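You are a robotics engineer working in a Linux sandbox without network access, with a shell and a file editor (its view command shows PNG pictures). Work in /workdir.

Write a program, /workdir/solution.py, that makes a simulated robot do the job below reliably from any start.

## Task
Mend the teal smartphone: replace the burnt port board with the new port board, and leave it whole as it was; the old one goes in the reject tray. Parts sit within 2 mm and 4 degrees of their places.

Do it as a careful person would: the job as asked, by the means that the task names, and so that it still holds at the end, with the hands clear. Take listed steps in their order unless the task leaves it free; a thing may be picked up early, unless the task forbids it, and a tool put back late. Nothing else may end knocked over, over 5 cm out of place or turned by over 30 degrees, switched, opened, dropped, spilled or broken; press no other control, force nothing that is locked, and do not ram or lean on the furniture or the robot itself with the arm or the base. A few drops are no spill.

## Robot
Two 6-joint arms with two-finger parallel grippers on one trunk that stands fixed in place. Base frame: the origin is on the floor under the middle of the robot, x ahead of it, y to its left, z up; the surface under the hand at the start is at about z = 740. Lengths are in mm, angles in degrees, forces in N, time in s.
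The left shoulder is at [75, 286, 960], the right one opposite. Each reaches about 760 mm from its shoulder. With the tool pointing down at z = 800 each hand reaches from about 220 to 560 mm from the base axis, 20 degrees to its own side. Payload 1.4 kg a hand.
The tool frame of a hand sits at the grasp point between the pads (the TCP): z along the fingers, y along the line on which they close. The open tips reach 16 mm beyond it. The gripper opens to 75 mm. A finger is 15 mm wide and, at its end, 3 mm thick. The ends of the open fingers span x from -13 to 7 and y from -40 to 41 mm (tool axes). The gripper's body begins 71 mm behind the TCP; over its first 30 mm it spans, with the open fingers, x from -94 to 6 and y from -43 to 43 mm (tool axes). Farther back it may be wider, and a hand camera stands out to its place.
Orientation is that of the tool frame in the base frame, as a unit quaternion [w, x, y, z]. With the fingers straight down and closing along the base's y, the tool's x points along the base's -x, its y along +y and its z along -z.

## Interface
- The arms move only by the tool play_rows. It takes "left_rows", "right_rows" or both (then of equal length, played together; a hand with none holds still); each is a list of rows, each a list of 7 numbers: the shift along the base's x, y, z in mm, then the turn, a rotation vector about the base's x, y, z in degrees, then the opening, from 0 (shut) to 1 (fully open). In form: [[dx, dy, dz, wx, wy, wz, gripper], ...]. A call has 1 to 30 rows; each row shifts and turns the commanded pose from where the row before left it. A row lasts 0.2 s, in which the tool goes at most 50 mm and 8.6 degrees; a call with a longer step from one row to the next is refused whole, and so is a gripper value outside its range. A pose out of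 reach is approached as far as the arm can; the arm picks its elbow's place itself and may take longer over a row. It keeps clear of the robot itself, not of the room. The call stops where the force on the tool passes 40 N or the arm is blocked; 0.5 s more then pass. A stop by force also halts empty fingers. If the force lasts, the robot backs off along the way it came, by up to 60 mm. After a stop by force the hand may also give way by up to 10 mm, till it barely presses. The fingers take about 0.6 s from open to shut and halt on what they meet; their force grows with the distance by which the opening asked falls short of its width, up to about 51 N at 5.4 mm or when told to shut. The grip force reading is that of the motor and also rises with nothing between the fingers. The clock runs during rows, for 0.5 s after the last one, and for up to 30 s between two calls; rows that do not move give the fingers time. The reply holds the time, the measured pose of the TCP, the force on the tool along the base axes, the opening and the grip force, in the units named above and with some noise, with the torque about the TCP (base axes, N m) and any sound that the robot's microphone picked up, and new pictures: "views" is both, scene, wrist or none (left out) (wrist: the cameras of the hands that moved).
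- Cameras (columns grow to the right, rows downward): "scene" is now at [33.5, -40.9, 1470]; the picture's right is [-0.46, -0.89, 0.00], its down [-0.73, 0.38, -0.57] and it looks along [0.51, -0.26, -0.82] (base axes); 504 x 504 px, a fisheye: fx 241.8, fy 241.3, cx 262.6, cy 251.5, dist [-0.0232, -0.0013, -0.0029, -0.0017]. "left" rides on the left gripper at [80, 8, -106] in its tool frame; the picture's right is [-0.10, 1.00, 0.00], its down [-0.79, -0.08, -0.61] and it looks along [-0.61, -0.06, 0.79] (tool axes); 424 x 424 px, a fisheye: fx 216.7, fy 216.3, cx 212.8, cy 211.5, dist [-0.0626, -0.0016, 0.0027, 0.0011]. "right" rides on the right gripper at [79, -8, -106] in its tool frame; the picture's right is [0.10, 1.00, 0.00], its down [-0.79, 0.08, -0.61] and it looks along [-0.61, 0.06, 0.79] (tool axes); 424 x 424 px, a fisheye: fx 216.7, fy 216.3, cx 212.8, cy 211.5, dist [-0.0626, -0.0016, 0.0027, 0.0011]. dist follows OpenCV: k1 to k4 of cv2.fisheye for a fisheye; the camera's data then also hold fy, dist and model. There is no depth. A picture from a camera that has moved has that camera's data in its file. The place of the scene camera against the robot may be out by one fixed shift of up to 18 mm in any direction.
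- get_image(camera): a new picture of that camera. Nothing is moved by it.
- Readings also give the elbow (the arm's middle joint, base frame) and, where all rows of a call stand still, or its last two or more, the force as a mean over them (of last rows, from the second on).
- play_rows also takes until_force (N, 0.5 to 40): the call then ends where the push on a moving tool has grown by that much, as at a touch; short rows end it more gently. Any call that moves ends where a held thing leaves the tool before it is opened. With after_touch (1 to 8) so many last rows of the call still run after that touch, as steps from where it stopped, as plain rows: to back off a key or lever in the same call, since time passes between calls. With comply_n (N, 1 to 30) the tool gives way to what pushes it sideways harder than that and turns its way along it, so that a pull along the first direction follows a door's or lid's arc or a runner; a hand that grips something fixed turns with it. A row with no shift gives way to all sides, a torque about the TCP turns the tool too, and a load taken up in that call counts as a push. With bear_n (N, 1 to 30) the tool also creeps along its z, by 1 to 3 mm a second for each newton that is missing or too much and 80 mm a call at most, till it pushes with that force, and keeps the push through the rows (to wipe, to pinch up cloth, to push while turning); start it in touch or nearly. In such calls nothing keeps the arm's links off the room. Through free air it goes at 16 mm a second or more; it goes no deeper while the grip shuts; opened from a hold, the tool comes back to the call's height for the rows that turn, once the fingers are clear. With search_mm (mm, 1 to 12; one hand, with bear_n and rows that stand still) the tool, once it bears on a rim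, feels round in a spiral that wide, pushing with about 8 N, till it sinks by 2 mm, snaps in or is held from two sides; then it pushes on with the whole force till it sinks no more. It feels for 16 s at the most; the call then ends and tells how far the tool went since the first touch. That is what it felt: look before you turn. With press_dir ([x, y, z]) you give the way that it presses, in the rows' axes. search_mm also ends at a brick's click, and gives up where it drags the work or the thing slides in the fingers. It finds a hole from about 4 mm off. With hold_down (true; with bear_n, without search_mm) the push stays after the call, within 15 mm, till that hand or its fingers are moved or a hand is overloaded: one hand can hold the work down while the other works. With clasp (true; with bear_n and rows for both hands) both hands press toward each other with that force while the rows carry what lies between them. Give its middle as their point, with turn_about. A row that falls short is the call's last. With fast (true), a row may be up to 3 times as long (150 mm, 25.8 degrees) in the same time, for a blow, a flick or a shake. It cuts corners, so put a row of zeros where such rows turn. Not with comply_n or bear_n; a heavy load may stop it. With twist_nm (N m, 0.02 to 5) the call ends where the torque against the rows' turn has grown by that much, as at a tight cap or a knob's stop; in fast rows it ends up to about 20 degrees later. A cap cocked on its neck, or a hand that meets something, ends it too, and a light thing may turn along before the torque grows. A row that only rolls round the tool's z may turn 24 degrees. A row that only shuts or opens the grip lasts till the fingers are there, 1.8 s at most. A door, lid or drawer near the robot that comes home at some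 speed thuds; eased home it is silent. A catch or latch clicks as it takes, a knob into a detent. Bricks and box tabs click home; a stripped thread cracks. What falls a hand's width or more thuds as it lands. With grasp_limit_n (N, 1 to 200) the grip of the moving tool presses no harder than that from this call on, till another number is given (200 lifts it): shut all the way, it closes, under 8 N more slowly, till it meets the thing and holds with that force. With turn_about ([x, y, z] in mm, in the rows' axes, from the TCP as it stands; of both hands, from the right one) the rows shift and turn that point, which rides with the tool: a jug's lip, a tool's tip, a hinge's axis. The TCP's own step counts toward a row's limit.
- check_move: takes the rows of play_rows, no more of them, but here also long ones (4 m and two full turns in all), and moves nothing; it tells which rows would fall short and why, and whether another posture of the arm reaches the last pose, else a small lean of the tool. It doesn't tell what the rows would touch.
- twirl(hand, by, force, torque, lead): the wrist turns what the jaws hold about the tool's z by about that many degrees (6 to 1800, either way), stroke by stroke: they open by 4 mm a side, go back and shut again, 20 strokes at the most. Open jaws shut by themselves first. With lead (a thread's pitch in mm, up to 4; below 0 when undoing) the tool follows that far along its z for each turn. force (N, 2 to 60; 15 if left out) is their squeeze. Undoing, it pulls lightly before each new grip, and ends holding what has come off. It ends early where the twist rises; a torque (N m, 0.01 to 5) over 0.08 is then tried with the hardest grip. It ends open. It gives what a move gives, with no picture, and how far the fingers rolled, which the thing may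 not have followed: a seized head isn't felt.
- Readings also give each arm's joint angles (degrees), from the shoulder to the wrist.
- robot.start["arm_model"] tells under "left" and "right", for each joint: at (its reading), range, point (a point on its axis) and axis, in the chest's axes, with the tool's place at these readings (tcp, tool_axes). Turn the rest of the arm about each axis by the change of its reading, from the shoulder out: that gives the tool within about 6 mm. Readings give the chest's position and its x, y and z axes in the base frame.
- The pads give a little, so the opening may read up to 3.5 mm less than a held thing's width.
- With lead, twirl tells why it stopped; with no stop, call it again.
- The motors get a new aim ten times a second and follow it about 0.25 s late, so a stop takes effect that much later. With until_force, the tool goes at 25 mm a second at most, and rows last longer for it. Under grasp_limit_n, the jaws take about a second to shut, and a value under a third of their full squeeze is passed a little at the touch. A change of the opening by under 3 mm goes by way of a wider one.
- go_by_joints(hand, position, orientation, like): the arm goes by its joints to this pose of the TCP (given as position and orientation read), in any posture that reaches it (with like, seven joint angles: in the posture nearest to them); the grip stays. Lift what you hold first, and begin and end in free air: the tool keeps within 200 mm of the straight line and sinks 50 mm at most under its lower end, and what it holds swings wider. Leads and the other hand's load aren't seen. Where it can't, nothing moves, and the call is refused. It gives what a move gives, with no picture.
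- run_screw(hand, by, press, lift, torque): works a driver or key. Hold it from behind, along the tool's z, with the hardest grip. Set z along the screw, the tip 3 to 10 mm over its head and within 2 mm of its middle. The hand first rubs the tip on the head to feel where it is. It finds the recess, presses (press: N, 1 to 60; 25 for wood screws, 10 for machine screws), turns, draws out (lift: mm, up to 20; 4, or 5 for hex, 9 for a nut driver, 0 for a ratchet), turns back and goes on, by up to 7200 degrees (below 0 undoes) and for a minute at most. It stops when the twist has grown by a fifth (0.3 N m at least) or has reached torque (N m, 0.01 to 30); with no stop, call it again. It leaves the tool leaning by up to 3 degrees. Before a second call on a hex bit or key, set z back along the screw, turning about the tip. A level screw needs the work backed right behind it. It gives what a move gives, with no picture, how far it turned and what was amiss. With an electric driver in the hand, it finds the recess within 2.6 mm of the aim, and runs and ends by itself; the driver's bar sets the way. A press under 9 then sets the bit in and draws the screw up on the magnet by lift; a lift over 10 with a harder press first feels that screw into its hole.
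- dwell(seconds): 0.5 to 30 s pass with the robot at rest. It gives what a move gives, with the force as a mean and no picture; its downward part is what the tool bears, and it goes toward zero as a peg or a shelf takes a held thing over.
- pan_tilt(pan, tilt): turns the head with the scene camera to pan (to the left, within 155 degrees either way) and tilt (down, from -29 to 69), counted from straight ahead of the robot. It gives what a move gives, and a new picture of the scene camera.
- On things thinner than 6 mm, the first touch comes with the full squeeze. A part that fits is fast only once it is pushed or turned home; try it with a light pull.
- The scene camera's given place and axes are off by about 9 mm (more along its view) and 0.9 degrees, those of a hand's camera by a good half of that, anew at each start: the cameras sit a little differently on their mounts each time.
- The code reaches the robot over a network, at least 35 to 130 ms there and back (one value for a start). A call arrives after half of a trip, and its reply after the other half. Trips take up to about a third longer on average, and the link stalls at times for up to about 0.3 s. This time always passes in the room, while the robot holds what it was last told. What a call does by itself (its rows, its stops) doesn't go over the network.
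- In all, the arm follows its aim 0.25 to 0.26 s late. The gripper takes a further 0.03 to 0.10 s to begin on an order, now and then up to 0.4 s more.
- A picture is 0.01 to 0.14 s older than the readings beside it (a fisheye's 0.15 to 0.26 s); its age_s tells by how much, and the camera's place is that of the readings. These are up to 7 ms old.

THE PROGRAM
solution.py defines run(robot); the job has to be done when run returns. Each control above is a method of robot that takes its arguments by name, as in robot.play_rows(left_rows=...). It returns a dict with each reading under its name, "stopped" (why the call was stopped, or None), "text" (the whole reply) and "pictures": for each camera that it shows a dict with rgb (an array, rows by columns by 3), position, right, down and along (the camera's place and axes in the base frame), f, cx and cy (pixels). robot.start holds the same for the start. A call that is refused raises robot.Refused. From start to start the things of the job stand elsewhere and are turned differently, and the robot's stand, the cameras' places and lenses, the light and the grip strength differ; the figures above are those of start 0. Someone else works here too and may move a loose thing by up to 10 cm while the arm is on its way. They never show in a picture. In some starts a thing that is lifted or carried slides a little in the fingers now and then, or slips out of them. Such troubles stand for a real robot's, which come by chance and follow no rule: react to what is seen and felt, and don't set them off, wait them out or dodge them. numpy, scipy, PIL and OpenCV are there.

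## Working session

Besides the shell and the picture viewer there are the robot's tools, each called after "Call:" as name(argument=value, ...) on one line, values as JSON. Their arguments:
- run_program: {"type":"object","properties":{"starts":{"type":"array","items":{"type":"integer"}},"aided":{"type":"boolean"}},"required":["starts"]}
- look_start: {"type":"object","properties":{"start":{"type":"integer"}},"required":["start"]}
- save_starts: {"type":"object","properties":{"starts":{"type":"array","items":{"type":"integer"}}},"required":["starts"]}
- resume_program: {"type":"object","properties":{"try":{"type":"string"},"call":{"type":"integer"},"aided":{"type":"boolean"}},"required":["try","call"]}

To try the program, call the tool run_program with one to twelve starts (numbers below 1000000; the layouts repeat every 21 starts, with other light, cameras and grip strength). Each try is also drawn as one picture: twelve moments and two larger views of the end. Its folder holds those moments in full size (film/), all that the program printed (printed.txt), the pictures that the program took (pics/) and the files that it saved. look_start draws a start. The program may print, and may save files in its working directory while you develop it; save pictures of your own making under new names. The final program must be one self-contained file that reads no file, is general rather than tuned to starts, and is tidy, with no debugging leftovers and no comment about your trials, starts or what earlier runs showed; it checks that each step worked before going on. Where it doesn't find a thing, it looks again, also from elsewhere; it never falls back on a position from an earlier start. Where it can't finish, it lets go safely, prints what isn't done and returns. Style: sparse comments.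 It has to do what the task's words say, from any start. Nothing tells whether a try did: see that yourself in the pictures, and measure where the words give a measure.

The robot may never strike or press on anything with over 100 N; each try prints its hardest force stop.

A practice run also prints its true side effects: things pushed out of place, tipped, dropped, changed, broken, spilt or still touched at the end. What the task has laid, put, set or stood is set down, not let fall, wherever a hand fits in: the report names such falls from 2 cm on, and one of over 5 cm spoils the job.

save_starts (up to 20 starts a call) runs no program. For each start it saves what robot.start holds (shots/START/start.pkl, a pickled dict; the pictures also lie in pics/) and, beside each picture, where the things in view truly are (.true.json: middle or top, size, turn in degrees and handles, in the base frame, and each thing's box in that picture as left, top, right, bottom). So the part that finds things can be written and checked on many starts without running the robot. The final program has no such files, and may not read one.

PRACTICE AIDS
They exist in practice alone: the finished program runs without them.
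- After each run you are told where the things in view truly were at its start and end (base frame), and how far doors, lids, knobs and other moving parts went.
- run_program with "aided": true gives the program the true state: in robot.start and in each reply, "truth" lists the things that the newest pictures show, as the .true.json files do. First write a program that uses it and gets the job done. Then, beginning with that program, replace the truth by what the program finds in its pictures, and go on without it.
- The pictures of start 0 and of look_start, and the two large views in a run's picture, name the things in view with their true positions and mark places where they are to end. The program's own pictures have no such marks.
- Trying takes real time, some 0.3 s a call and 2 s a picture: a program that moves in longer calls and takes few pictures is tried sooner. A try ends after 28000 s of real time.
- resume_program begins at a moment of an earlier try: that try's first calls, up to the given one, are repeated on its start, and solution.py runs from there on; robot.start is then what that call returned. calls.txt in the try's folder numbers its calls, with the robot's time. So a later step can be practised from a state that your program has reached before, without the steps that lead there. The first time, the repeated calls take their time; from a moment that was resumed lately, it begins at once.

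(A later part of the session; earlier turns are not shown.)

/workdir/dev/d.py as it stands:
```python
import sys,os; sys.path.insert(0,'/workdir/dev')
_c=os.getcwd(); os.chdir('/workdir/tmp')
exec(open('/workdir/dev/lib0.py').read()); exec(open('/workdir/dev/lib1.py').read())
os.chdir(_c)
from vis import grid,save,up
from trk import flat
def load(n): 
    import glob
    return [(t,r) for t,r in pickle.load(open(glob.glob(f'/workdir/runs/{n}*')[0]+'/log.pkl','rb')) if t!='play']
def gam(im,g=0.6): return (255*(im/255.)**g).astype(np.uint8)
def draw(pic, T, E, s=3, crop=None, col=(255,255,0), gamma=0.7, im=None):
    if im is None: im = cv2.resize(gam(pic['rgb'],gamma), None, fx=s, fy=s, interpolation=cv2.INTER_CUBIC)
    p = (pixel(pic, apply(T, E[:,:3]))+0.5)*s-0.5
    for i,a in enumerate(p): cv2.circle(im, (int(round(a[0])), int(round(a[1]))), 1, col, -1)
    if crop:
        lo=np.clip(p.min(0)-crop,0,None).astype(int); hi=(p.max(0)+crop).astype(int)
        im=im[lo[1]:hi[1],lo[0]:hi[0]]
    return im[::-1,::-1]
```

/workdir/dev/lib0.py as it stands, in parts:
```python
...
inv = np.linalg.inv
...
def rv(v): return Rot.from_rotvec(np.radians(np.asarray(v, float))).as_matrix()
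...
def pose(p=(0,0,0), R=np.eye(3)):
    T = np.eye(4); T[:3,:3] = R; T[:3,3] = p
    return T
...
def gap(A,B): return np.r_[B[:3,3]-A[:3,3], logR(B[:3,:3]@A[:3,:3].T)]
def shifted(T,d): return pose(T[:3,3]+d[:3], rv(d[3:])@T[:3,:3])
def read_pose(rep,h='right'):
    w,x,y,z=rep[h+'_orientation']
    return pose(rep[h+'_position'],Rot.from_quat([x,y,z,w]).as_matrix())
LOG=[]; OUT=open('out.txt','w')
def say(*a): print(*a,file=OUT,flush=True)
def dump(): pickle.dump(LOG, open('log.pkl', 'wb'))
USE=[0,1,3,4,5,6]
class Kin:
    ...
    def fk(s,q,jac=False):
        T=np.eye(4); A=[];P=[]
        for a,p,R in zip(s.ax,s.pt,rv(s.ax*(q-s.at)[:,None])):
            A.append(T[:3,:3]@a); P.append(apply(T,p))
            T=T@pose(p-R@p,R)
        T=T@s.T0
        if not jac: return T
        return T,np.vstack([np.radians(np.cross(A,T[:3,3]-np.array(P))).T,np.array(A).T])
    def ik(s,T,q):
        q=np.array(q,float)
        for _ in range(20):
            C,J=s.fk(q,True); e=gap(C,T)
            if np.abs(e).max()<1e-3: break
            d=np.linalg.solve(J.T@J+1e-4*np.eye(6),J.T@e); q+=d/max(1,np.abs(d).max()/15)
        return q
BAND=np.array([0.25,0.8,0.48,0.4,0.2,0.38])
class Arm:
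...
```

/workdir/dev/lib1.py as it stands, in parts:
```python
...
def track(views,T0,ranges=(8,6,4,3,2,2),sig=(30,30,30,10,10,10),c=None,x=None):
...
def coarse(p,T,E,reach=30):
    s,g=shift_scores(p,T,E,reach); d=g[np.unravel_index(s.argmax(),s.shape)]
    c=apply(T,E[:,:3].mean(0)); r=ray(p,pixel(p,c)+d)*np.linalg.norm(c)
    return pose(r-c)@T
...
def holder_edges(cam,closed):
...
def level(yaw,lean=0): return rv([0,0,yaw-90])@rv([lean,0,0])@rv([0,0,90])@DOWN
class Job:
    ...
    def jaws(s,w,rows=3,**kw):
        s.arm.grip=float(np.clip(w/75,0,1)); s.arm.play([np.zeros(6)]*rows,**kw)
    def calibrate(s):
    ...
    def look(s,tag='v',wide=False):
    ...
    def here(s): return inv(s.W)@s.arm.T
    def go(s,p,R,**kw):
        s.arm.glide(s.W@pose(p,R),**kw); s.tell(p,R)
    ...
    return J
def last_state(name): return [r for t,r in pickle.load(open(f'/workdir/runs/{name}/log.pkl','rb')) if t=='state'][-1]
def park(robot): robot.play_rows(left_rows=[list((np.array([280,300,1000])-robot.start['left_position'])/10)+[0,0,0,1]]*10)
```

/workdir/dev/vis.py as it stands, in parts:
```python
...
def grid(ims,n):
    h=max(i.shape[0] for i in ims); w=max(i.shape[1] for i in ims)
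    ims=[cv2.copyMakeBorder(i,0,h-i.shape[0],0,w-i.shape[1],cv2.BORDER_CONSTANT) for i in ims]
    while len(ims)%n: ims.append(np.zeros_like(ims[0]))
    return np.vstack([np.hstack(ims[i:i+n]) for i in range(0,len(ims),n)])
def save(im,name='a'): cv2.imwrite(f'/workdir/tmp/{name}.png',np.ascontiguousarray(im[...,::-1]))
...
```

```bash
cd /workdir; python - <<'EOF'
s=open('dev/lib0.py').read()
s=s[:s.index('BAND=np.array')]
s+='''BAND=np.array([0.25,0.85,0.35,0.35,0.25,0.38])
TURNOVER=np.array([0.15,0.15,0.3,0.3,0.5,0.4])
class Arm:
    def __init__(s,robot):
        s.robot=robot; s.kin=Kin(robot.start,'right'); s.grip=1.0; s.heard=''
        s.take(robot.start); s.reset()
    def reset(s):
        s.side=np.zeros(6); s.off=np.zeros(6); s.qc=s.q.copy(); s.aim=s.T.copy(); s.qa=s.q.copy()
    def take(s,rep):
        s.rep=rep; s.T=read_pose(rep)
        s.q=s.kin.ik(s.T,np.array(rep['right_joint angles'])[USE])
    def play(s,rows,**kw):
        for i in range(0,len(rows),30):
            rep=s.robot.play_rows(right_rows=[[float(v) for v in r]+[s.grip] for r in rows[i:i+30]],**kw)
            s.take(rep); LOG.append(('play',rep))
            ex=[l for l in rep['text'].split('\\n') if not l.startswith(('left_','right_','chest','head','clock','left joints','right joints'))]
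            if ex: say('   >>',ex)
            s.heard+=' '.join(l for l in ex if 'heard' in l)
    def glide(s,*goals,step=25,still=1,**kw):
        Ts=[s.kin.fk(s.qc)]
        for T in goals:
            d=gap(s.aim,T); n=int(max(1,np.ceil(np.linalg.norm(d[:3])/step),np.ceil(np.linalg.norm(d[3:])/6)))
            for k in range(1,n+1):
                q=s.kin.ik(shifted(s.aim,d*k/n),s.qa)
                s.side=np.clip(s.side+(q-s.qa)/TURNOVER,-1,1); s.qa=q
                s.qc=q+s.off+s.side*BAND; Ts.append(s.kin.fk(s.qc))
            s.aim=T
        s.play([gap(a,b) for a,b in zip(Ts,Ts[1:])]+[np.zeros(6)]*still,**kw)
    def learn(s,gain=(1,1,1)):
        e=gap(s.T,s.aim); e[:3]*=gain; e[3:]-=np.clip(e[3:],-0.3,0.3)
        s.off=s.off+np.linalg.solve(s.kin.fk(s.qa,True)[1],e)
    def strain(s,T):
        q=s.kin.ik(T,[np.degrees(np.arctan2(T[1,3]+300,T[0,3]-60)),40,80,60,90,-50])
        if np.abs(gap(s.kin.fk(q),T)).max()>0.1: return 1e3
        margin=np.minimum(q-s.kin.lim[:,0],s.kin.lim[:,1]-q).min()
        return 0.05*max(0,58-q[2])**2+100*(q[2]<36)+100*(margin<5)
'''
open('dev/lib0.py','w').write(s)
s=open('dev/lib1.py').read()
a=s.index('    def go(s,p,R'); b=s.index('def last_state')
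s=s[:a]+'''    def go(s,*Ts,**kw):
        s.arm.glide(*[s.W@T for T in Ts],**kw); r=s.arm.rep
        say('go',Ts[-1][:3,3].round(1),gap(Ts[-1],s.here()),r['right_ft_force'][2],r['right_width'],r['clock'])
    def above(s,T,h,slant=0.3):
        d=(s.W@T)[:2,3]-s.arm.kin.pt[0,:2]; d/=np.linalg.norm(d)
        return pose(np.array([slant*d[1],-slant*d[0],1])*h)@T
    def funnel(s,T,hs,looks=(),tag='v'):
        for h in hs:
            s.go(s.above(T,h),step=4,still=1); s.arm.learn()
            if h in looks: s.look(tag)
    def keep(s):
        A=s.arm; LOG.append(('state',dict(J={k:v for k,v in s.__dict__.items() if k not in('robot','arm')},A={k:v for k,v in A.__dict__.items() if k not in('robot','kin')},kin=A.kin.__dict__)))
'''+s[b:]
open('dev/lib1.py','w').write(s)
EOF
cat > dev/e8.py <<'EOF'
def lift(T,h): return pose([0,0,h])@T
def end_grip(lean,sink=0):
    R=level(90,lean); x=min(3.5,lean/4)
    return pose([0,-(R@[x,0,16])[1],-(R@[7,0,16])[2]-sink],R)
def run(robot):
    J=Job(robot); A=J.arm; park(robot)
    tr=lambda n:np.array([t['centre'] for t in robot.start['truth'] if t['name']==n][0])
    c=tr('phone holder')*[1,1,0]
    J.W=pose(c); R=level(90)
    def best(opts,cost,Ps):
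        sc=[k+max(A.strain(J.W@P@G) for P in Ps) for G,k in zip(opts,cost)]; i=int(np.argmin(sc)); say('best',i,sc[i]); return opts[i]
    def press(T,tag):
        A.heard=''
        for d in (3,8,14,20,28,36,44):
            J.go(lift(T,-d),step=3)
            if A.heard or A.rep['right_ft_force'][2]>22: break
        J.look(tag); J.go(lift(T,-2),step=8)
    try:
        J.go(pose([-60,-120,900],level(60)),step=45);J.go(pose([-60,-120,830],level(60)))
        J.calibrate(); A.grip=0.8
        J.go(pose([-40,0,860],level(90)),still=2); A.learn(); J.look(wide=True)
        Pc=pose([0,0,767]); Qc=pose([-25,-195,748])
        o=[(y,l) for y in (90,75,60,105) for l in (0,5,10,15)]
        Gc=best([pose([0,8,30],level(y,l)) for y,l in o],[abs(y-90)/10+l for y,l in o],[Pc,Qc,lift(Pc,40)])
        J.funnel(Pc@Gc,(40,25,14,6,0),(25,),'cover'); J.jaws(0); J.look('cover held')
        J.go(lift(Pc@Gc,22),step=4); J.closed=False; A.learn()
        J.go(lift(Qc@Gc,41)); A.learn(); J.look('cover held'); J.funnel(Qc@Gc,(15,4,-2)); J.jaws(62); J.go(lift(Qc@Gc,55),still=2); A.learn(); J.look('cover mat')
        ls=np.arange(0,28,2.); Pb=pose([0,63.5,767]); Ps=lift(Pb,3); Qs=pose([-98,50,748]); Pn=pose([-70,165,757])
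        G=best([end_grip(l) for l in ls],ls,[Pb,Pn,lift(Pb,30),lift(Pn,30)])
        J.go(J.above(Ps@G,40),still=2); A.learn(); J.look('sp bay',True)
        J.funnel(Ps@G,(25,14,6,-0.5),(14,),'sp bay'); J.jaws(0,4,grasp_limit_n=30); J.look('sp held')
        J.go(lift(Ps@G,20),step=4); A.learn(); J.go(lift(Qs@G,42)); A.learn(); J.look('sp held')
        J.funnel(Qs@G,(15,4,-2)); J.jaws(64); J.go(lift(Qs@G,45),still=2); A.learn(); J.look('sp mat')
        A.grip=58/75; J.go(J.above(Pb@G,35),still=2); A.learn(); J.look('old bay')
        J.funnel(Pb@G,(22,13,6,-1),(13,),'old bay'); J.jaws(0,4); J.look('old held')
        J.go(lift(Pb@G,20),step=4); A.learn()
        t=tr('reject tray')-c; d=(tr('reject tray')-A.kin.pt[0])[:2]; d/=np.linalg.norm(d)
        o=[(y,l) for y in (90,110,130,145) for l in range(0,40,4)]; opts=[]
        for y,l in o:
            Rr=rv(np.array([d[1],-d[0],0])*l)@level(y); low=(np.array([[x,v,16] for x in (-10,10) for v in (-26,26)])@Rr.T)
            opts.append(pose([t[0]-low[:,0].mean(),t[1]-low[:,1].mean(),752-low[:,2].min()],Rr))
        D=best(opts,[l+(y-90)/20 for y,l in o],[pose(),pose([0,0,35])])
        J.go(lift(D,38),still=2); A.learn(); J.look('tray'); J.funnel(D,(20,8,1)); J.jaws(54); J.go(lift(D,45),still=2); A.learn(); J.look('old tray')
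        A.grip=60/75; J.go(J.above(Pn@G,45),still=2); A.learn(); J.look('new')
        J.funnel(lift(Pn@G,-1),(25,14,6,0),(25,14,0),'new'); J.jaws(0,4); J.look('new held')
        J.go(lift(Pn@G,30),step=6,still=2); A.learn(); J.look('new held')
        J.go(J.above(Pb@G,35),still=2); A.learn(); J.look('new held')
        J.funnel(lift(Pb@G,6),(18,10,4,0),(10,0),'new held'); press(Pb@G,'new in')
        J.jaws(58); J.go(lift(Pb@G,25),step=8,still=2); A.learn(); J.look('new bay')
        A.grip=64/75; J.go(J.above(Qs@G,42),still=2); A.learn(); J.look('sp mat')
        J.funnel(Qs@G,(22,13,6,-1),(13,),'sp mat'); J.jaws(0,4); J.go(lift(Qs@G,42),step=8); A.learn(); J.look('sp held')
        J.go(J.above(Ps@G,30),still=2); A.learn(); J.look('sp held')
        J.funnel(lift(Ps@G,3),(18,10,4,0),(10,0),'sp held'); press(Ps@G,'sp in')
        J.jaws(62); J.go(lift(Ps@G,35),step=8,still=2); A.learn(); J.look('sp bay')
        J.go(lift(Qc@Gc,55),still=2); A.learn(); J.look('cover mat')
        J.funnel(Qc@Gc,(25,14,6,0),(25,),'cover mat'); J.jaws(0,4,grasp_limit_n=200); J.go(lift(Qc@Gc,45),step=8); A.learn(); J.look('cover held')
        J.go(J.above(Pc@Gc,30),still=2); A.learn(); J.look('cover held')
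        J.funnel(lift(Pc@Gc,5),(16,9,4,0),(9,0),'cover held'); press(Pc@Gc,'cover in')
        J.jaws(62); J.go(lift(Pc@Gc,50),step=8,still=2); J.closed=True; J.look('end')
    finally: J.keep(); dump()
EOF
cat dev/lib0.py dev/lib1.py dev/e8.py > solution.py
```

```text
(no output)
```

Call:
run_program(starts=[1,7], aided=true)

```text
start 1: the program crashed; ended at 59 s after 45 calls; force stops 1, the hardest at 46 N; side effects: phone board is still touched; picture: runs/011_start1/film.png
truly, at the start (base frame, mm): new port board middle [435.0, 50.0, 759.0], turned -90.0 degrees; back cover middle [505.0, -115.0, 782.0], turned -90.0 degrees; scrap top [540.0, 90.0, 752.0], turned -90.0 degrees; blue job board middle [485.0, -115.0, 772.0], turned -90.0 degrees; phone holder middle [505.0, -115.0, 761.0], turned -90.0 degrees; reject tray middle [540.0, 90.0, 759.0], turned -90.0 degrees; folded blue t-shirt middle [401.0, 399.0, 769.0], turned -179.0 degrees; folded blue t-shirt middle [405.0, 393.0, 749.0], turned 179.0 degrees
truly, at the end (base frame, mm): new port board middle [435.0, 50.0, 759.0], turned -90.0 degrees; speaker box middle [499.0, -53.0, 772.0], turned -87.0 degrees; back cover middle [490.0, -315.0, 762.0], turned -90.0 degrees; burnt port board middle [499.0, -53.0, 769.0], turned -87.0 degrees; scrap top [540.0, 90.0, 752.0], turned -90.0 degrees; blue job board middle [485.0, -115.0, 772.0], turned -90.0 degrees; phone holder middle [502.0, -117.0, 761.0], turned -87.0 degrees; reject tray middle [540.0, 90.0, 759.0], turned -90.0 degrees; folded blue t-shirt middle [401.0, 399.0, 769.0], turned -179.0 degrees; folded blue t-shirt middle [405.0, 393.0, 749.0], turned 179.0 degrees; phone repair leaflet middle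 [797.0, -31.0, 873.0], turned -105.0 degrees
Traceback (most recent call last):
  File "solution.py", line 277, in run
    J.funnel(Qs@G,(15,4,-2)); J.jaws(64); J.go(lift(Qs@G,45),still=2); A.learn(); J.look('sp mat')
                                          ~~~~^^^^^^^^^^^^^^^^^^^^^^^
  File "solution.py", line 232, in go
    s.arm.glide(*[s.W@T for T in Ts],**kw); r=s.arm.rep
    ~~~~~~~~~~~^^^^^^^^^^^^^^^^^^^^^^^^^^^
  File "solution.py", line 72, in glide
    s.play([gap(a,b) for a,b in zip(Ts,Ts[1:])]+[np.zeros(6)]*still,**kw)
    ~~~~~~^^^^^^^^^^^^^^^^^^^^^^^^^^^^^^^^^^^^^^^^^^^^^^^^^^^^^^^^^^^^^^^
  File "solution.py", line 58, in play
    rep=s.robot.play_rows(right_rows=[[float(v) for v in r]+[s.grip] for r in rows[i:i+30]],**kw)
Refused: row 1 steps farther than a row can; nothing moved

start 7: the program crashed; ended at 76 s after 59 calls; force stops 0; side effects: ph holder is still touched; ph burnt is still touched; picture: runs/011_start7/film.png
truly, at the start (base frame, mm): new port board middle [385.0, 0.0, 759.0], turned -90.0 degrees; back cover middle [455.0, -165.0, 782.0], turned -90.0 degrees; scrap top [476.0, 20.0, 752.0], turned -104.0 degrees; phone holder middle [455.0, -165.0, 761.0], turned -90.0 degrees; blue job board middle [435.0, -165.0, 772.0], turned -90.0 degrees; reject tray middle [476.0, 20.0, 759.0], turned -104.0 degrees; folded blue t-shirt middle [351.0, 349.0, 769.0], turned -179.0 degrees; folded blue t-shirt middle [355.0, 343.0, 749.0], turned 179.0 degrees; phone repair leaflet middle [710.0, -45.0, 873.0], turned -102.0 degrees
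truly, at the end (base frame, mm): new port board middle [385.0, 0.0, 759.0], turned -90.0 degrees; speaker box middle [368.0, -117.0, 750.0], turned -86.0 degrees; back cover middle [429.0, -370.0, 762.0], turned -89.0 degrees; burnt port board middle [448.0, -69.0, 769.0], turned -86.0 degrees; scrap top [474.0, 32.0, 752.0], turned -99.0 degrees; phone holder middle [453.0, -132.0, 761.0], turned -86.0 degrees; reject tray middle [474.0, 32.0, 759.0], turned -99.0 degrees; blue job board middle [435.0, -165.0, 772.0], turned -90.0 degrees; phone repair leaflet middle [710.0, -45.0, 873.0], turned -102.0 degrees; folded blue t-shirt middle [351.0, 349.0, 769.0], turned -179.0 degrees; folded blue t-shirt middle [355.0, 343.0, 749.0], turned 179.0 degrees; red t-shirt middle [650.0, 399.0, 788.0], its own corners (two of the hem, then the upper outer ends) [[764.0, 350.0, 746.0], [644.0, 356.0, 746.0], [666.0, 307.0, 746.0], [747.0, 437.0, 777.0]], the middle of its top edge [702.0, 414.0, 824.0], 12% lying open
Traceback (most recent call last):
  File "solution.py", line 287, in run
    J.go(lift(D,38),still=2); A.learn(); J.look('tray'); J.funnel(D,(20,8,1)); J.jaws(54); J.go(lift(D,45),still=2); A.learn(); J.look('old tray')
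                                                         ~~~~~~~~^^^^^^^^^^^^
  File "solution.py", line 239, in funnel
    s.go(s.above(T,h),step=4,still=1); s.arm.learn()
    ~~~~^^^^^^^^^^^^^^^^^^^^^^^^^^^^^
  File "solution.py", line 232, in go
    s.arm.glide(*[s.W@T for T in Ts],**kw); r=s.arm.rep
    ~~~~~~~~~~~^^^^^^^^^^^^^^^^^^^^^^^^^^^
  File "solution.py", line 72, in glide
    s.play([gap(a,b) for a,b in zip(Ts,Ts[1:])]+[np.zeros(6)]*still,**kw)
    ~~~~~~^^^^^^^^^^^^^^^^^^^^^^^^^^^^^^^^^^^^^^^^^^^^^^^^^^^^^^^^^^^^^^^
  File "solution.py", line 58, in play
    rep=s.robot.play_rows(right_rows=[[float(v) for v in r]+[s.grip] for r in rows[i:i+30]],**kw)
Refused: row 1 steps farther than a row can; nothing moved
```

```bash
cd /workdir; cat runs/011_start1/out.txt | grep -v '^  at' | cut -c1-100 | sed 's/  */ /g'
```

```text
go [ -60. -120. 900.] [-2.2 -2.3 -1.1 -0.34 0.6 -0.1 ] -0.3 75.0 5.3
go [ -60. -120. 830.] [ 2.5 0.4 1.4 -0.26 -0.02 0. ] 1.2 75.0 6.7
calib 0.8928571428571429 [ 83.18 -8.19 -110.01]
go [-40. 0. 860.] [-0.2 0.6 -1.1 -0.32 0.32 0. ] -0.4 60.0 13.3
look v 1.0 [ -1.59 -10.29 -0.99 -2.46 4.44 2.15]
best 11 19.274947145380505
go [ 4.6 -3.1 837. ] [-0.43 -0.79 1.02 -0.12 0.05 -0.27] 0.1 60.0 17.2
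go [ 2.9 1.1 822. ] [ 0.05 0.48 0.89 0.07 -0.1 -0.17] 0.1 60.0 18.8
look cover 0.93 [ 0.56 4.25 0.79 0.78 0.2 -0.15]
go [ 1.6 4.1 811. ] [ 1.85 -0.56 0.13 -0.32 -0.33 0. ] 1.3 60.0 20.2
go [ 0.7 6.3 803. ] [-2.05 -1.84 -3.78 -0.35 0.19 0.01] 1.4 60.0 21.6
go [ 0. 8. 797.] [-3.68 1.5 -1.55 -0.27 0.74 0.15] 0.2 60.0 22.7
look cover held 0.85 [ 1.85 1.58 0.07 0.01 -0.04 0.26]
 >> ['heard: pop']
go [ 0. 8. 819.] [-0.33 -1.54 -8.98 -1.03 1.03 -0.23] -1.7 33.5 26.1
go [ -25. -187. 819.] [ 4.56 0.39 10.88 0.05 -1.38 -0.36] -1.1 33.5 28.5
look cover held 0.22 [ 5.34 0.61 -6.3 -0.41 2.22 -1.46]
go [ -25.1 -191.5 793. ] [ 0.34 -0.55 0.96 0.08 -0.08 -0.03] 1.1 33.5 30.7
go [ -25. -188.2 782. ] [ 1.24 -0.69 -0.83 0.05 -0.11 0.22] 1.0 33.5 32.0
go [ -25. -186.4 776. ] [-1.19 -1.71 -0.92 0.05 -0.11 0.22] 1.0 33.5 33.2
go [ -25. -187. 833.] [ 0.17 -0.29 -1.28 0.26 0.01 0.16] -2.5 62.5 36.1
look cover mat 0.88 [ 5.88 52.33 -38.76 8.09 1.76 3.84]
best 13 42.81125824034088
go [ 6.5 49.6 827.4] [-5.4 0.75 -6.25 -0.59 1.46 -0.35] -0.3 62.5 39.8
look sp bay 0.34 [-16.03 -22.01 -15.17 4.55 5.82 -1.74]
go [ 4.1 53.3 812.4] [ 5.33 2.54 12.38 0.62 -1.53 -0.05] -0.6 62.5 41.5
go [ 2.3 56.1 801.4] [ 2.78 2.83 13.78 0.86 -1.67 0.19] 0.7 62.5 42.9
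look sp bay 0.24 [ 0.65 -0.63 -2.51 2.58 2.55 -0.73]
go [ 1. 58.1 793.4] [ 3. 4.26 7. 1.59 -1.02 0.11] 3.5 62.5 44.3
go [ -0.1 59.8 786.9] [ 2.91 4.57 8.5 1.34 -1.08 -0. ] 6.7 62.5 45.5
look sp held 0.19 [-5.03 -0.19 1.98 0.81 -5.92 -4.82]
go [ 0. 59.6 807.4] [ 5.7 0.29 -11.1 0.47 -1.23 0.16] 1.8 0.0 50.9
go [-98. 46.1 807.4] [ 3.02 -3.19 -7.95 0.48 -2.07 0.68] 1.7 0.0 52.4
look sp held 0.31 [ 10.4 19.67 -10.74 -3.02 -19.93 0.29]
go [-95.3 42.6 780.4] [-24.65 -8.49 7.34 -2.9 5.85 -1.22] 10.1 0.0 54.7
go [-97.3 45.2 769.4] [-21.83 -9.52 18.04 -1.87 6.71 -3.56] 23.0 0.0 56.0
 >> ['stops so far: 1, the hardest at 46 N', 'stopped in row 3 (right hand): the force on the tool
go [-98.4 46.6 763.4] [-27.68 -13.48 25.75 -1.67 8.54 -4.54] 1.6 0.0 57.0
 >> ['stops so far: 1, the hardest at 46 N']
```

```bash
cd /workdir; cat runs/011_start7/out.txt | grep -v '^  at' | cut -c1-200 | sed 's/  */ /g'
```

```text
go [ -60. -120. 900.] [-1.4 -1.1 -3.5 -0.07 0.35 0.1 ] 1.3 75.1 5.4
go [ -60. -120. 830.] [-0.1 -1.5 -0.4 -0.07 0.35 0.1 ] 1.3 75.1 6.7
calib 0.9023809523809524 [ 75.99 -10.89 -104.13]
go [-40. 0. 860.] [-1.2 0. -2.5 -0.08 0.41 -0.16] 0.7 59.8 13.5
look v 1.0 [-10.23 -14.92 -9.7 -1.47 7.34 0.1 ]
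best 0 0.0
go [ 3.8 -3.4 837. ] [ 0.51 -0.16 1.64 -0.08 0.04 0.14] 0.3 59.8 17.6
go [ 2.4 0.9 822. ] [-0.19 -0.83 1.03 -0.08 0.2 0.14] 1.1 59.8 19.2
look cover 0.99 [ 5.02 4.06 6.64 0.91 0.56 -0.45]
go [ 1.3 4. 811. ] [-1.86 -0.63 -0.2 -0.67 -0.04 -0.16] 0.4 59.8 20.7
go [ 0.6 6.3 803. ] [ 2.15 0.29 -0.4 0.05 -0.12 -0.11] 0.9 59.8 22.1
go [ 0. 8. 797.] [-0.51 -0.69 -0.19 -0.05 0.12 0.2 ] 1.3 59.8 23.3
look cover held 0.95 [ 2.51 0.38 1.33 -0.01 -0.18 0.33]
 >> ['heard: pop']
go [ 0. 8. 819.] [ 0.12 0.51 -2.15 0.11 0.07 -0.44] -1.9 33.7 26.7
go [ -25. -187. 819.] [-0.02 0.67 1.11 0.65 0.15 -0.08] -0.4 33.7 29.1
look cover held 0.43 [ -7.36 16.92 -13.45 -5.79 6.5 2.55]
go [ -25.8 -191.4 793. ] [ 0.51 1.17 0.4 0.3 -0.02 0.22] 1.9 33.7 31.3
go [ -25.2 -188.2 782. ] [-0.73 -0.07 -0.59 0.37 0.06 0.39] 0.7 33.7 32.7
go [ -24.9 -186.4 776. ] [ 0.37 -0.1 1.08 0.29 -0.02 0.38] 1.7 33.7 33.8
go [ -25. -187. 833.] [-0.74 0.34 0.63 0.08 -0.26 -0.12] -1.0 61.6 36.8
look cover mat 0.4 [ -7.52 16.18 -12.23 -5.12 12.77 1.95]
best 0 0.044788215712295736
go [ 5.2 52.7 826. ] [ 1.36 -1.85 -0.1 -0.33 -0.34 0.01] -1.2 61.6 39.9
look sp bay 1.0 [-0.94 -2.01 3.4 -0.55 0.04 -0.12]
go [ 3.2 56.7 811. ] [ 0.77 0.8 0.15 -0.03 -0.46 -0.13] 1.3 61.6 41.7
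go [ 1.8 59.7 800. ] [ 0.68 0.23 -0.01 -0.03 -0.13 -0.13] 1.9 61.6 43.0
look sp bay 1.0 [ 2.34 -0.21 -1.29 -0.1 0.1 -0.02]
go [ 0.8 61.9 792. ] [-0.74 0.17 0.03 -0.11 -0.24 0.21] 1.8 61.6 44.5
go [ -0.1 63.6 785.5] [-0.94 -1.08 0.85 -0.03 -0.48 0.22] 1.6 61.6 45.6
look sp held 0.99 [ 1.82 -0.14 -0.01 -0.19 -0.01 0.29]
 >> ['heard: pop']
go [ 0. 63.5 806. ] [-0.01 -0.24 -4.12 -0.36 0.43 -0.15] -1.4 51.5 49.5
go [-98. 50. 806.] [-3.33 -1.36 -1.09 -0.7 0.42 0.07] -2.8 51.5 51.0
look sp held 0.72 [ 4.56 -1.98 -19.21 1.95 4.83 1.67]
go [-95.8 46.1 779. ] [ 5.16 2.22 3.15 0.27 -0.08 0.31] 0.2 51.5 53.9
go [-97.4 48.9 768. ] [ 6.65 1.23 11.74 0.15 -1.94 0.3 ] 8.4 51.5 55.2
go [-98.3 50.5 762. ] [ 6.72 -0.82 16.65 -0.64 -3.07 -0.03] 13.8 51.5 56.4
go [-98. 50. 809.] [ -8.74 2.58 -19.44 0.87 2.78 0.45] 0.5 64.4 59.2
look sp mat 0.76 [ 0.3 -0.09 3.69 -0.31 -1.35 -0.17]
go [ 4.4 54. 818. ] [ -0.59 0.21 -14.84 0.48 1.92 0.04] 0.3 58.3 61.2
look old bay 0.38 [-10.22 -1.88 -1.76 5.82 -12.29 -2.48]
go [ 2.7 57.5 805. ] [-1.52 -3.16 -2.86 -0.04 0.78 0.23] 1.0 58.3 62.9
go [ 1.6 60. 796. ] [-0.68 -2.4 6.06 -0.61 0.22 0.17] 1.5 58.3 64.2
look old bay 0.44 [-2.48 2.11 -2.21 -3.77 -4.75 -1.7 ]
go [ 0.7 61.9 789. ] [-0.87 -4.28 12.75 -1.25 -0.09 -0.05] 7.3 58.3 65.5
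go [ -0.1 63.8 782. ] [-1.02 -6.35 19.24 -1.56 -0.9 -0.33] 12.1 58.3 66.7
look old held 0.41 [-5.09 2.46 -3.93 -2.45 -5.27 -1.32]
go [ 0. 63.5 803. ] [ 8.73 0.21 -1.15 -1.41 -3.35 -0.55] 5.3 1.6 72.7
best 33 14.75
go [ 18.4 183. 811.4] [-13.38 -81.12 -14.4 -12.41 6.28 -8.99] 8.5 1.8 75.8
look tray 0.23 [ 2.22 3.41 8.97 -3.3 -9.14 4.38]
```

```bash
cd /workdir; cat > dev/o1.py <<'EOF'
exec(open('/workdir/dev/d.py').read())
from scipy.optimize import least_squares
def fitset(name,obs,K,c,extra=False):
    def res(x):
        H=pose([c[0]+x[6],c[1]+x[7],0],rv([0,0,x[8]]))
        return np.array([gap(K.fk(q+x[:6])@pose(x[9:12]),H@T) for q,T in obs])
    f=lambda x:np.r_[(res(x)/[1,1,1,.3,.3,.3]).ravel(),x[:6]/4,x[6:8]/1,x[8]/0.1,x[9:]/1.5]
    x=least_squares(f,np.zeros(12)).x; r=res(x)
    print(name,len(obs),x,'rms',np.sqrt((r**2).mean(0)))
    return r
for names,st in ((('008','009'),5),(('011_start7',),7),(('011_start1',),1)):
    s0=pickle.load(open(f'shots/{st}/start.pkl','rb')); K=Kin(s0,'right'); obs=[]; tags=[]
    for n in names:
        for t,r in load(n):
            if 'H' in r and r['rep']['clock']<(45 if st==7 else 24 if st==1 else 999) and 'cover mat' not in t and not(t=='cover held' and r['rep']['clock']>26):
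                obs.append((K.ik(r['T'],np.array(r['rep']['right_joint angles'])[USE]),inv(r['H'])@r['X'])); tags.append(t)
    r=fitset(names,obs,K,{5:(405,-115),7:(455,-165),1:(505,-115)}[st])
    for t,(q,T),e in zip(tags,obs,r): print('   ',t,T[:3,3].round(0),e)
par,Ts=pickle.load(open('tmp/fing2.pkl','rb'))
for k,st in enumerate([3,5,7,8,9,10,12,13,14,15,17,19]):
    L=pickle.load(open(f'runs/006_start{st}/log.pkl','rb')); K=Kin([r for t,r in L if t=='start'][0],'right')
    c=np.array([t['centre'] for t in L[1][1]['truth'] if t['name']=='phone holder'][0])*[1,1,0]; obs=[]; X=Ts[k]@pose([0,0,1.85])
    for t,r in L:
        if t in 'ht':
            p=r['pictures']['right']; B=read_pose(r); T=X@inv(B)@pose(c); E=holder_edges(inv(T)[:3,3],1)
            T,g=track([(p,E)],coarse(p,T,E))
            obs.append((K.ik(B,np.array(r['right_joint angles'])[USE]),inv(T)@X))
    fitset(st,obs,K,c)
EOF
python dev/o1.py
```

```text
('008', '009') 29 [ 0.3   0.11  0.23 -0.26  1.59 -0.14 -0.48 -0.96  0.04 -0.59 -0.08  0.08] rms [0.77 0.83 0.71 0.18 0.24 0.13]
    v [  3.   9. 851.] [ 0.7  -0.21  1.9   0.17  0.05 -0.09]
    v [ -2.   9. 820.] [-0.37  1.18  1.72 -0.08 -0.    0.23]
    open [  0.  62. 822.] [ 0.3  -0.86  0.6   0.2   0.08 -0.23]
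    open [ -1.  63. 793.] [-0.07 -0.97 -0.63 -0.16 -0.04 -0.04]
    open [ -1.  64. 788.] [-0.61  0.43  0.27 -0.16 -0.22  0.04]
    grip [ -0.  64. 787.] [ 0.28  0.63 -0.07 -0.07 -0.35 -0.09]
    lift [ -0.  64. 790.] [-0.32  0.75  0.05 -0.03 -0.22  0.03]
    lift [ -0.  63. 789.] [-0.59  0.85 -0.45 -0.17 -0.05  0.08]
    lift [ -1.  63. 796.] [-0.48  1.   -0.45 -0.11 -0.02  0.01]
    lift [ -2.  62. 803.] [-0.83  1.05 -0.39 -0.03 -0.14 -0.04]
    lift [  2.  63. 812.] [-0.62  1.06 -0.31  0.05  0.34  0.18]
    bay [  0.  98. 833.] [ 0.81 -1.08  0.28  0.24  0.07 -0.27]
    bay [  1. 130. 817.] [ 0.91 -1.48  0.3   0.38  0.19 -0.13]
    bay [  1. 150. 798.] [ 2.31 -1.34 -0.67  0.11  0.7  -0.24]
    sp [-103.   57.  804.] [ 0.76 -0.62 -0.02 -0.15  0.32  0.03]
    sp [-101.   60.  765.] [ 1.21 -0.48  0.23 -0.05  0.14  0.16]
    sp [-99.  62. 796.] [ 0.31  0.22 -0.1  -0.04  0.2   0.18]
    old [ -1.  62. 807.] [-0.7   1.13  0.28  0.1  -0.25  0.01]
    old [ -0.  63. 785.] [-0.35  0.26 -0.11 -0.22 -0.16  0.04]
    old [ -1.  63. 785.] [-0.65  0.22 -0.03 -0.18 -0.46  0.06]
    grip [ -0.  64. 783.] [ 0.12 -0.09 -0.19 -0.17 -0.    0.01]
    lift [  0.  63. 791.] [-0.68  0.85 -0.62  0.02 -0.12  0.09]
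    lift [ -1.  63. 795.] [-0.11  0.66 -0.54  0.03  0.07  0.06]
    lift [  1.  64. 806.] [-0.    0.15 -0.37 -0.04  0.1  -0.04]
    bay [  1. 104. 817.] [ 1.01 -1.24  0.54  0.29  0.17 -0.15]
    bay [ -2. 130. 800.] [-0.85 -0.61 -0.78 -0.15 -0.13  0.04]
    bay [  2. 150. 789.] [-0.64 -0.48 -1.55 -0.44 -0.1   0.15]
    bay [ 51. 106. 812.] [-1.14  0.77  1.22  0.21 -0.46 -0.15]
    lift [ -1.  62. 803.] [ 0.76 -0.78 -0.3   0.15 -0.29 -0.24]
('011_start7',) 5 [ 2.41 -3.66  5.6  -9.02  2.53  2.51  3.5   1.75 -0.04  3.74  6.71 -0.2 ] rms [2.01 2.3  2.48 0.14 0.3  0.11]
    v [-43.  13. 863.] [2.13 3.83 4.61 0.22 0.08 0.11]
    cover [ -2.  -3. 816.] [-0.47 -0.11  0.76  0.18 -0.34  0.18]
    cover held [  0.   7. 795.] [ 0.21 -0.83 -0.94  0.11 -0.21 -0.12]
    sp bay [  8.  52. 823.] [-3.35 -2.68 -2.12  0.07 -0.31  0.03]
    sp bay [ -0.  60. 801.] [-2.03 -1.97 -1.85  0.02 -0.43  0.03]
('011_start1',) 2 [ 0.91 -5.24  9.88 -9.66  0.42  2.89  1.21  0.01  0.04  0.43 -0.72 -1.35] rms [0.74 2.92 0.61 0.17 0.29 0.07]
    v [-45.   9. 857.] [-0.19  2.92  0.56  0.22  0.08 -0.1 ]
    cover [  2.  -2. 822.] [-1.02 -2.93 -0.65 -0.12 -0.4  -0.02]
3 5 [ 0.55  0.48 -0.68  0.34  2.47  0.77 -0.17 -0.07 -0.   -0.66  0.52 -0.02] rms [0.25 0.09 0.65 0.11 0.07 0.07]
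5 5 [ 0.2   0.4  -0.53  0.32  1.49 -0.1  -0.12 -0.06 -0.   -0.24  0.56  0.02] rms [0.31 0.19 0.73 0.06 0.07 0.08]
7 5 [  2.56  -6.39  10.08 -10.55   2.55   2.53   1.4    0.25   0.01  -2.38  -3.95   0.56] rms [0.48 1.26 1.41 0.06 0.15 0.03]
8 5 [-0.43  4.87 -7.42  7.15  2.   -3.37 -1.56 -0.14 -0.01  0.7   3.72 -0.86] rms [0.66 1.09 2.12 0.1  0.13 0.05]
9 5 [-1.13  1.55 -2.06  2.16 -0.29 -1.85 -0.24 -0.06 -0.01  0.21  1.25 -0.25] rms [0.27 0.48 0.74 0.14 0.12 0.05]
10 5 [-0.38  0.85 -1.32  1.29 -0.12 -2.78 -0.43 -0.02 -0.    0.05  1.23 -0.17] rms [0.24 0.34 0.75 0.12 0.11 0.05]
12 5 [-0.09  0.53 -0.62  0.45  0.79  0.2  -0.15 -0.02 -0.   -0.53  0.81 -0.02] rms [0.27 0.18 0.61 0.08 0.07 0.04]
13 5 [ 0.11 -1.18  1.96 -2.26 -0.26 -0.28  0.23  0.13 -0.   -0.94 -0.08  0.11] rms [0.13 0.28 0.61 0.13 0.1  0.11]
14 5 [-1.4   3.94 -5.85  5.74  0.64 -4.34 -0.77 -0.38 -0.01  0.88  2.02 -0.5 ] rms [0.34 0.7  1.36 0.14 0.07 0.06]
15 5 [-1.13  1.81 -2.51  2.54 -1.46 -1.71 -0.58  0.05 -0.01 -0.84  1.56 -0.23] rms [0.43 0.31 1.08 0.1  0.11 0.09]
17 5 [ 0.13 -1.22  1.95 -2.    0.35  0.72  0.19  0.02  0.   -0.99 -0.39  0.12] rms [0.08 0.29 0.14 0.1  0.05 0.07]
19 5 [ 0.11 -0.6   0.82 -1.1  -0.51 -3.6   0.03  0.03 -0.   -0.68  0.12 -0.04] rms [0.18 0.33 0.37 0.05 0.13 0.07]
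```

```bash
cd /workdir; cat > dev/o2.py <<'EOF'
exec(open('/workdir/dev/d.py').read())
from scipy.optimize import least_squares
par,Ts=pickle.load(open('tmp/fing2.pkl','rb'))
st=7;k=2
L=pickle.load(open(f'runs/006_start{st}/log.pkl','rb')); K=Kin([r for t,r in L if t=='start'][0],'right')
c=np.array([455,-165,0.]); obs=[]; X=Ts[k]@pose([0,0,1.85])
for t,r in L:
    if t in 'ht':
        p=r['pictures']['right']; B=read_pose(r); T=X@inv(B)@pose(c); E=holder_edges(inv(T)[:3,3],1)
        T,g=track([(p,E)],coarse(p,T,E))
        obs.append((K.ik(B,np.array(r['right_joint angles'])[USE]),pose(c)@inv(T)@X,g))
for t,r in load('011_start7'):
    if 'H' in r and r['rep']['clock']<52 and 'cover mat' not in t and not(t=='cover held' and r['rep']['clock']>26):
        p=r['pic']; T=r['H']; 
        for i in range(2):
            E=holder_edges(inv(T)[:3,3],r['rep']['clock']<25); T,g=track([(p,E)],coarse(p,T,E))
        obs.append((K.ik(r['T'],np.array(r['rep']['right_joint angles'])[USE]),pose(c)@inv(T)@r['X'],g))
for q,T,g in obs: print(round(g,2),q.round(0),(T[:3,3]-c).round(0),gap(K.fk(q),T),K.ik(T,q)-q)
EOF
python dev/o2.py
```

```text
0.99 [17. 45. 70. 64. 90. 17.] [ -2.   8. 854.] [-0.22  7.18  0.59  0.02 -7.28 -0.2 ] [  1.71  -6.8   10.76 -10.88   2.35   1.74]
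0.98 [ 23.  45.  74.  62.  90. -21.] [-17.  18. 845.] [-0.74 10.4   1.69  0.55 -7.21 -0.15] [  2.18  -6.08   9.39 -10.1    2.51   2.22]
0.99 [ 30.  42.  79.  60.  90. -59.] [-23.  52. 848.] [-2.9  13.68  4.77  1.58 -7.27 -0.13] [ 2.71 -5.75  8.64 -9.87  2.57  2.71]
0.96 [ 31.  46.  76.  58.  90. -59.] [-15.  65. 827.] [-3.18 13.76  4.51  1.65 -7.32 -0.13] [  2.68  -5.84   9.31 -10.5    2.65   2.67]
0.92 [ 31.  50.  78.  52.  90. -59.] [ -9.  70. 793.] [-3.   15.13  5.17  1.7  -7.35 -0.16] [  2.79  -5.45   9.04 -10.64   2.72   2.76]
1.0 [ 27.  32.  91.  57.  90. -63.] [-43.  13. 863.] [-2.17 12.55  5.25  1.47 -7.45 -0.11] [ 2.73 -5.75  7.8  -9.26  2.37  2.7 ]
0.99 [ 22.  49.  74.  65.  89. -68.] [ -2.  -3. 816.] [-1.08 10.44  3.13  0.53 -7.89  0.29] [  2.32  -6.74  10.81 -11.53   2.51   2.2 ]
0.95 [ 23.  52.  74.  62.  88. -67.] [  0.   7. 795.] [-0.62 10.22  2.03  0.56 -7.72 -0.04] [  2.22  -6.29  10.6  -11.63   2.52   2.4 ]
1.0 [ 28.  57.  56.  73.  87. -63.] [  8.  52. 823.] [-3.51 11.5   0.87  1.1  -7.76  0.12] [  2.41  -8.12  14.25 -13.53   2.63   2.44]
1.0 [ 29.  58.  60.  69.  87. -61.] [ -0.  60. 801.] [-3.   12.06  1.16  1.2  -7.86  0.14] [  2.48  -7.52  13.21 -13.16   2.74   2.51]
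0.99 [ 29.  59.  61.  66.  88. -61.] [ -0.  63. 786.] [-2.39 12.46  1.3   1.41 -7.85 -0.14] [  2.42  -7.2   12.76 -13.1    2.6    2.7 ]
0.72 [ 34.  37.  94.  57.  87. -56.] [-111.   56.  813.] [-15.29  18.91  -4.94  -0.43 -12.65  -2.  ] [  7.01  -7.03  12.59 -15.17   7.62   9.41]
```

```bash
cd /workdir; python - <<'EOF'
exec(open('dev/d.py').read())
ims=[]
for n,sel in (('011_start7',((51.0,52),(29,30),(36,37.5))),('011_start1',((36,37),(28,29),(39,41)))):
    L=load(n)
    for a,b in sel:
        r=[r for t,r in L if 'H' in r and a<=r['rep']['clock']<=b][0]
        p=r['pic']; im=draw(p,r['H'],holder_edges(inv(r['H'])[:3,3],0),s=1.25,col=(255,0,255))
        ims.append(im)
save(grid(ims,3))
EOF
```

```text
(no output)
```

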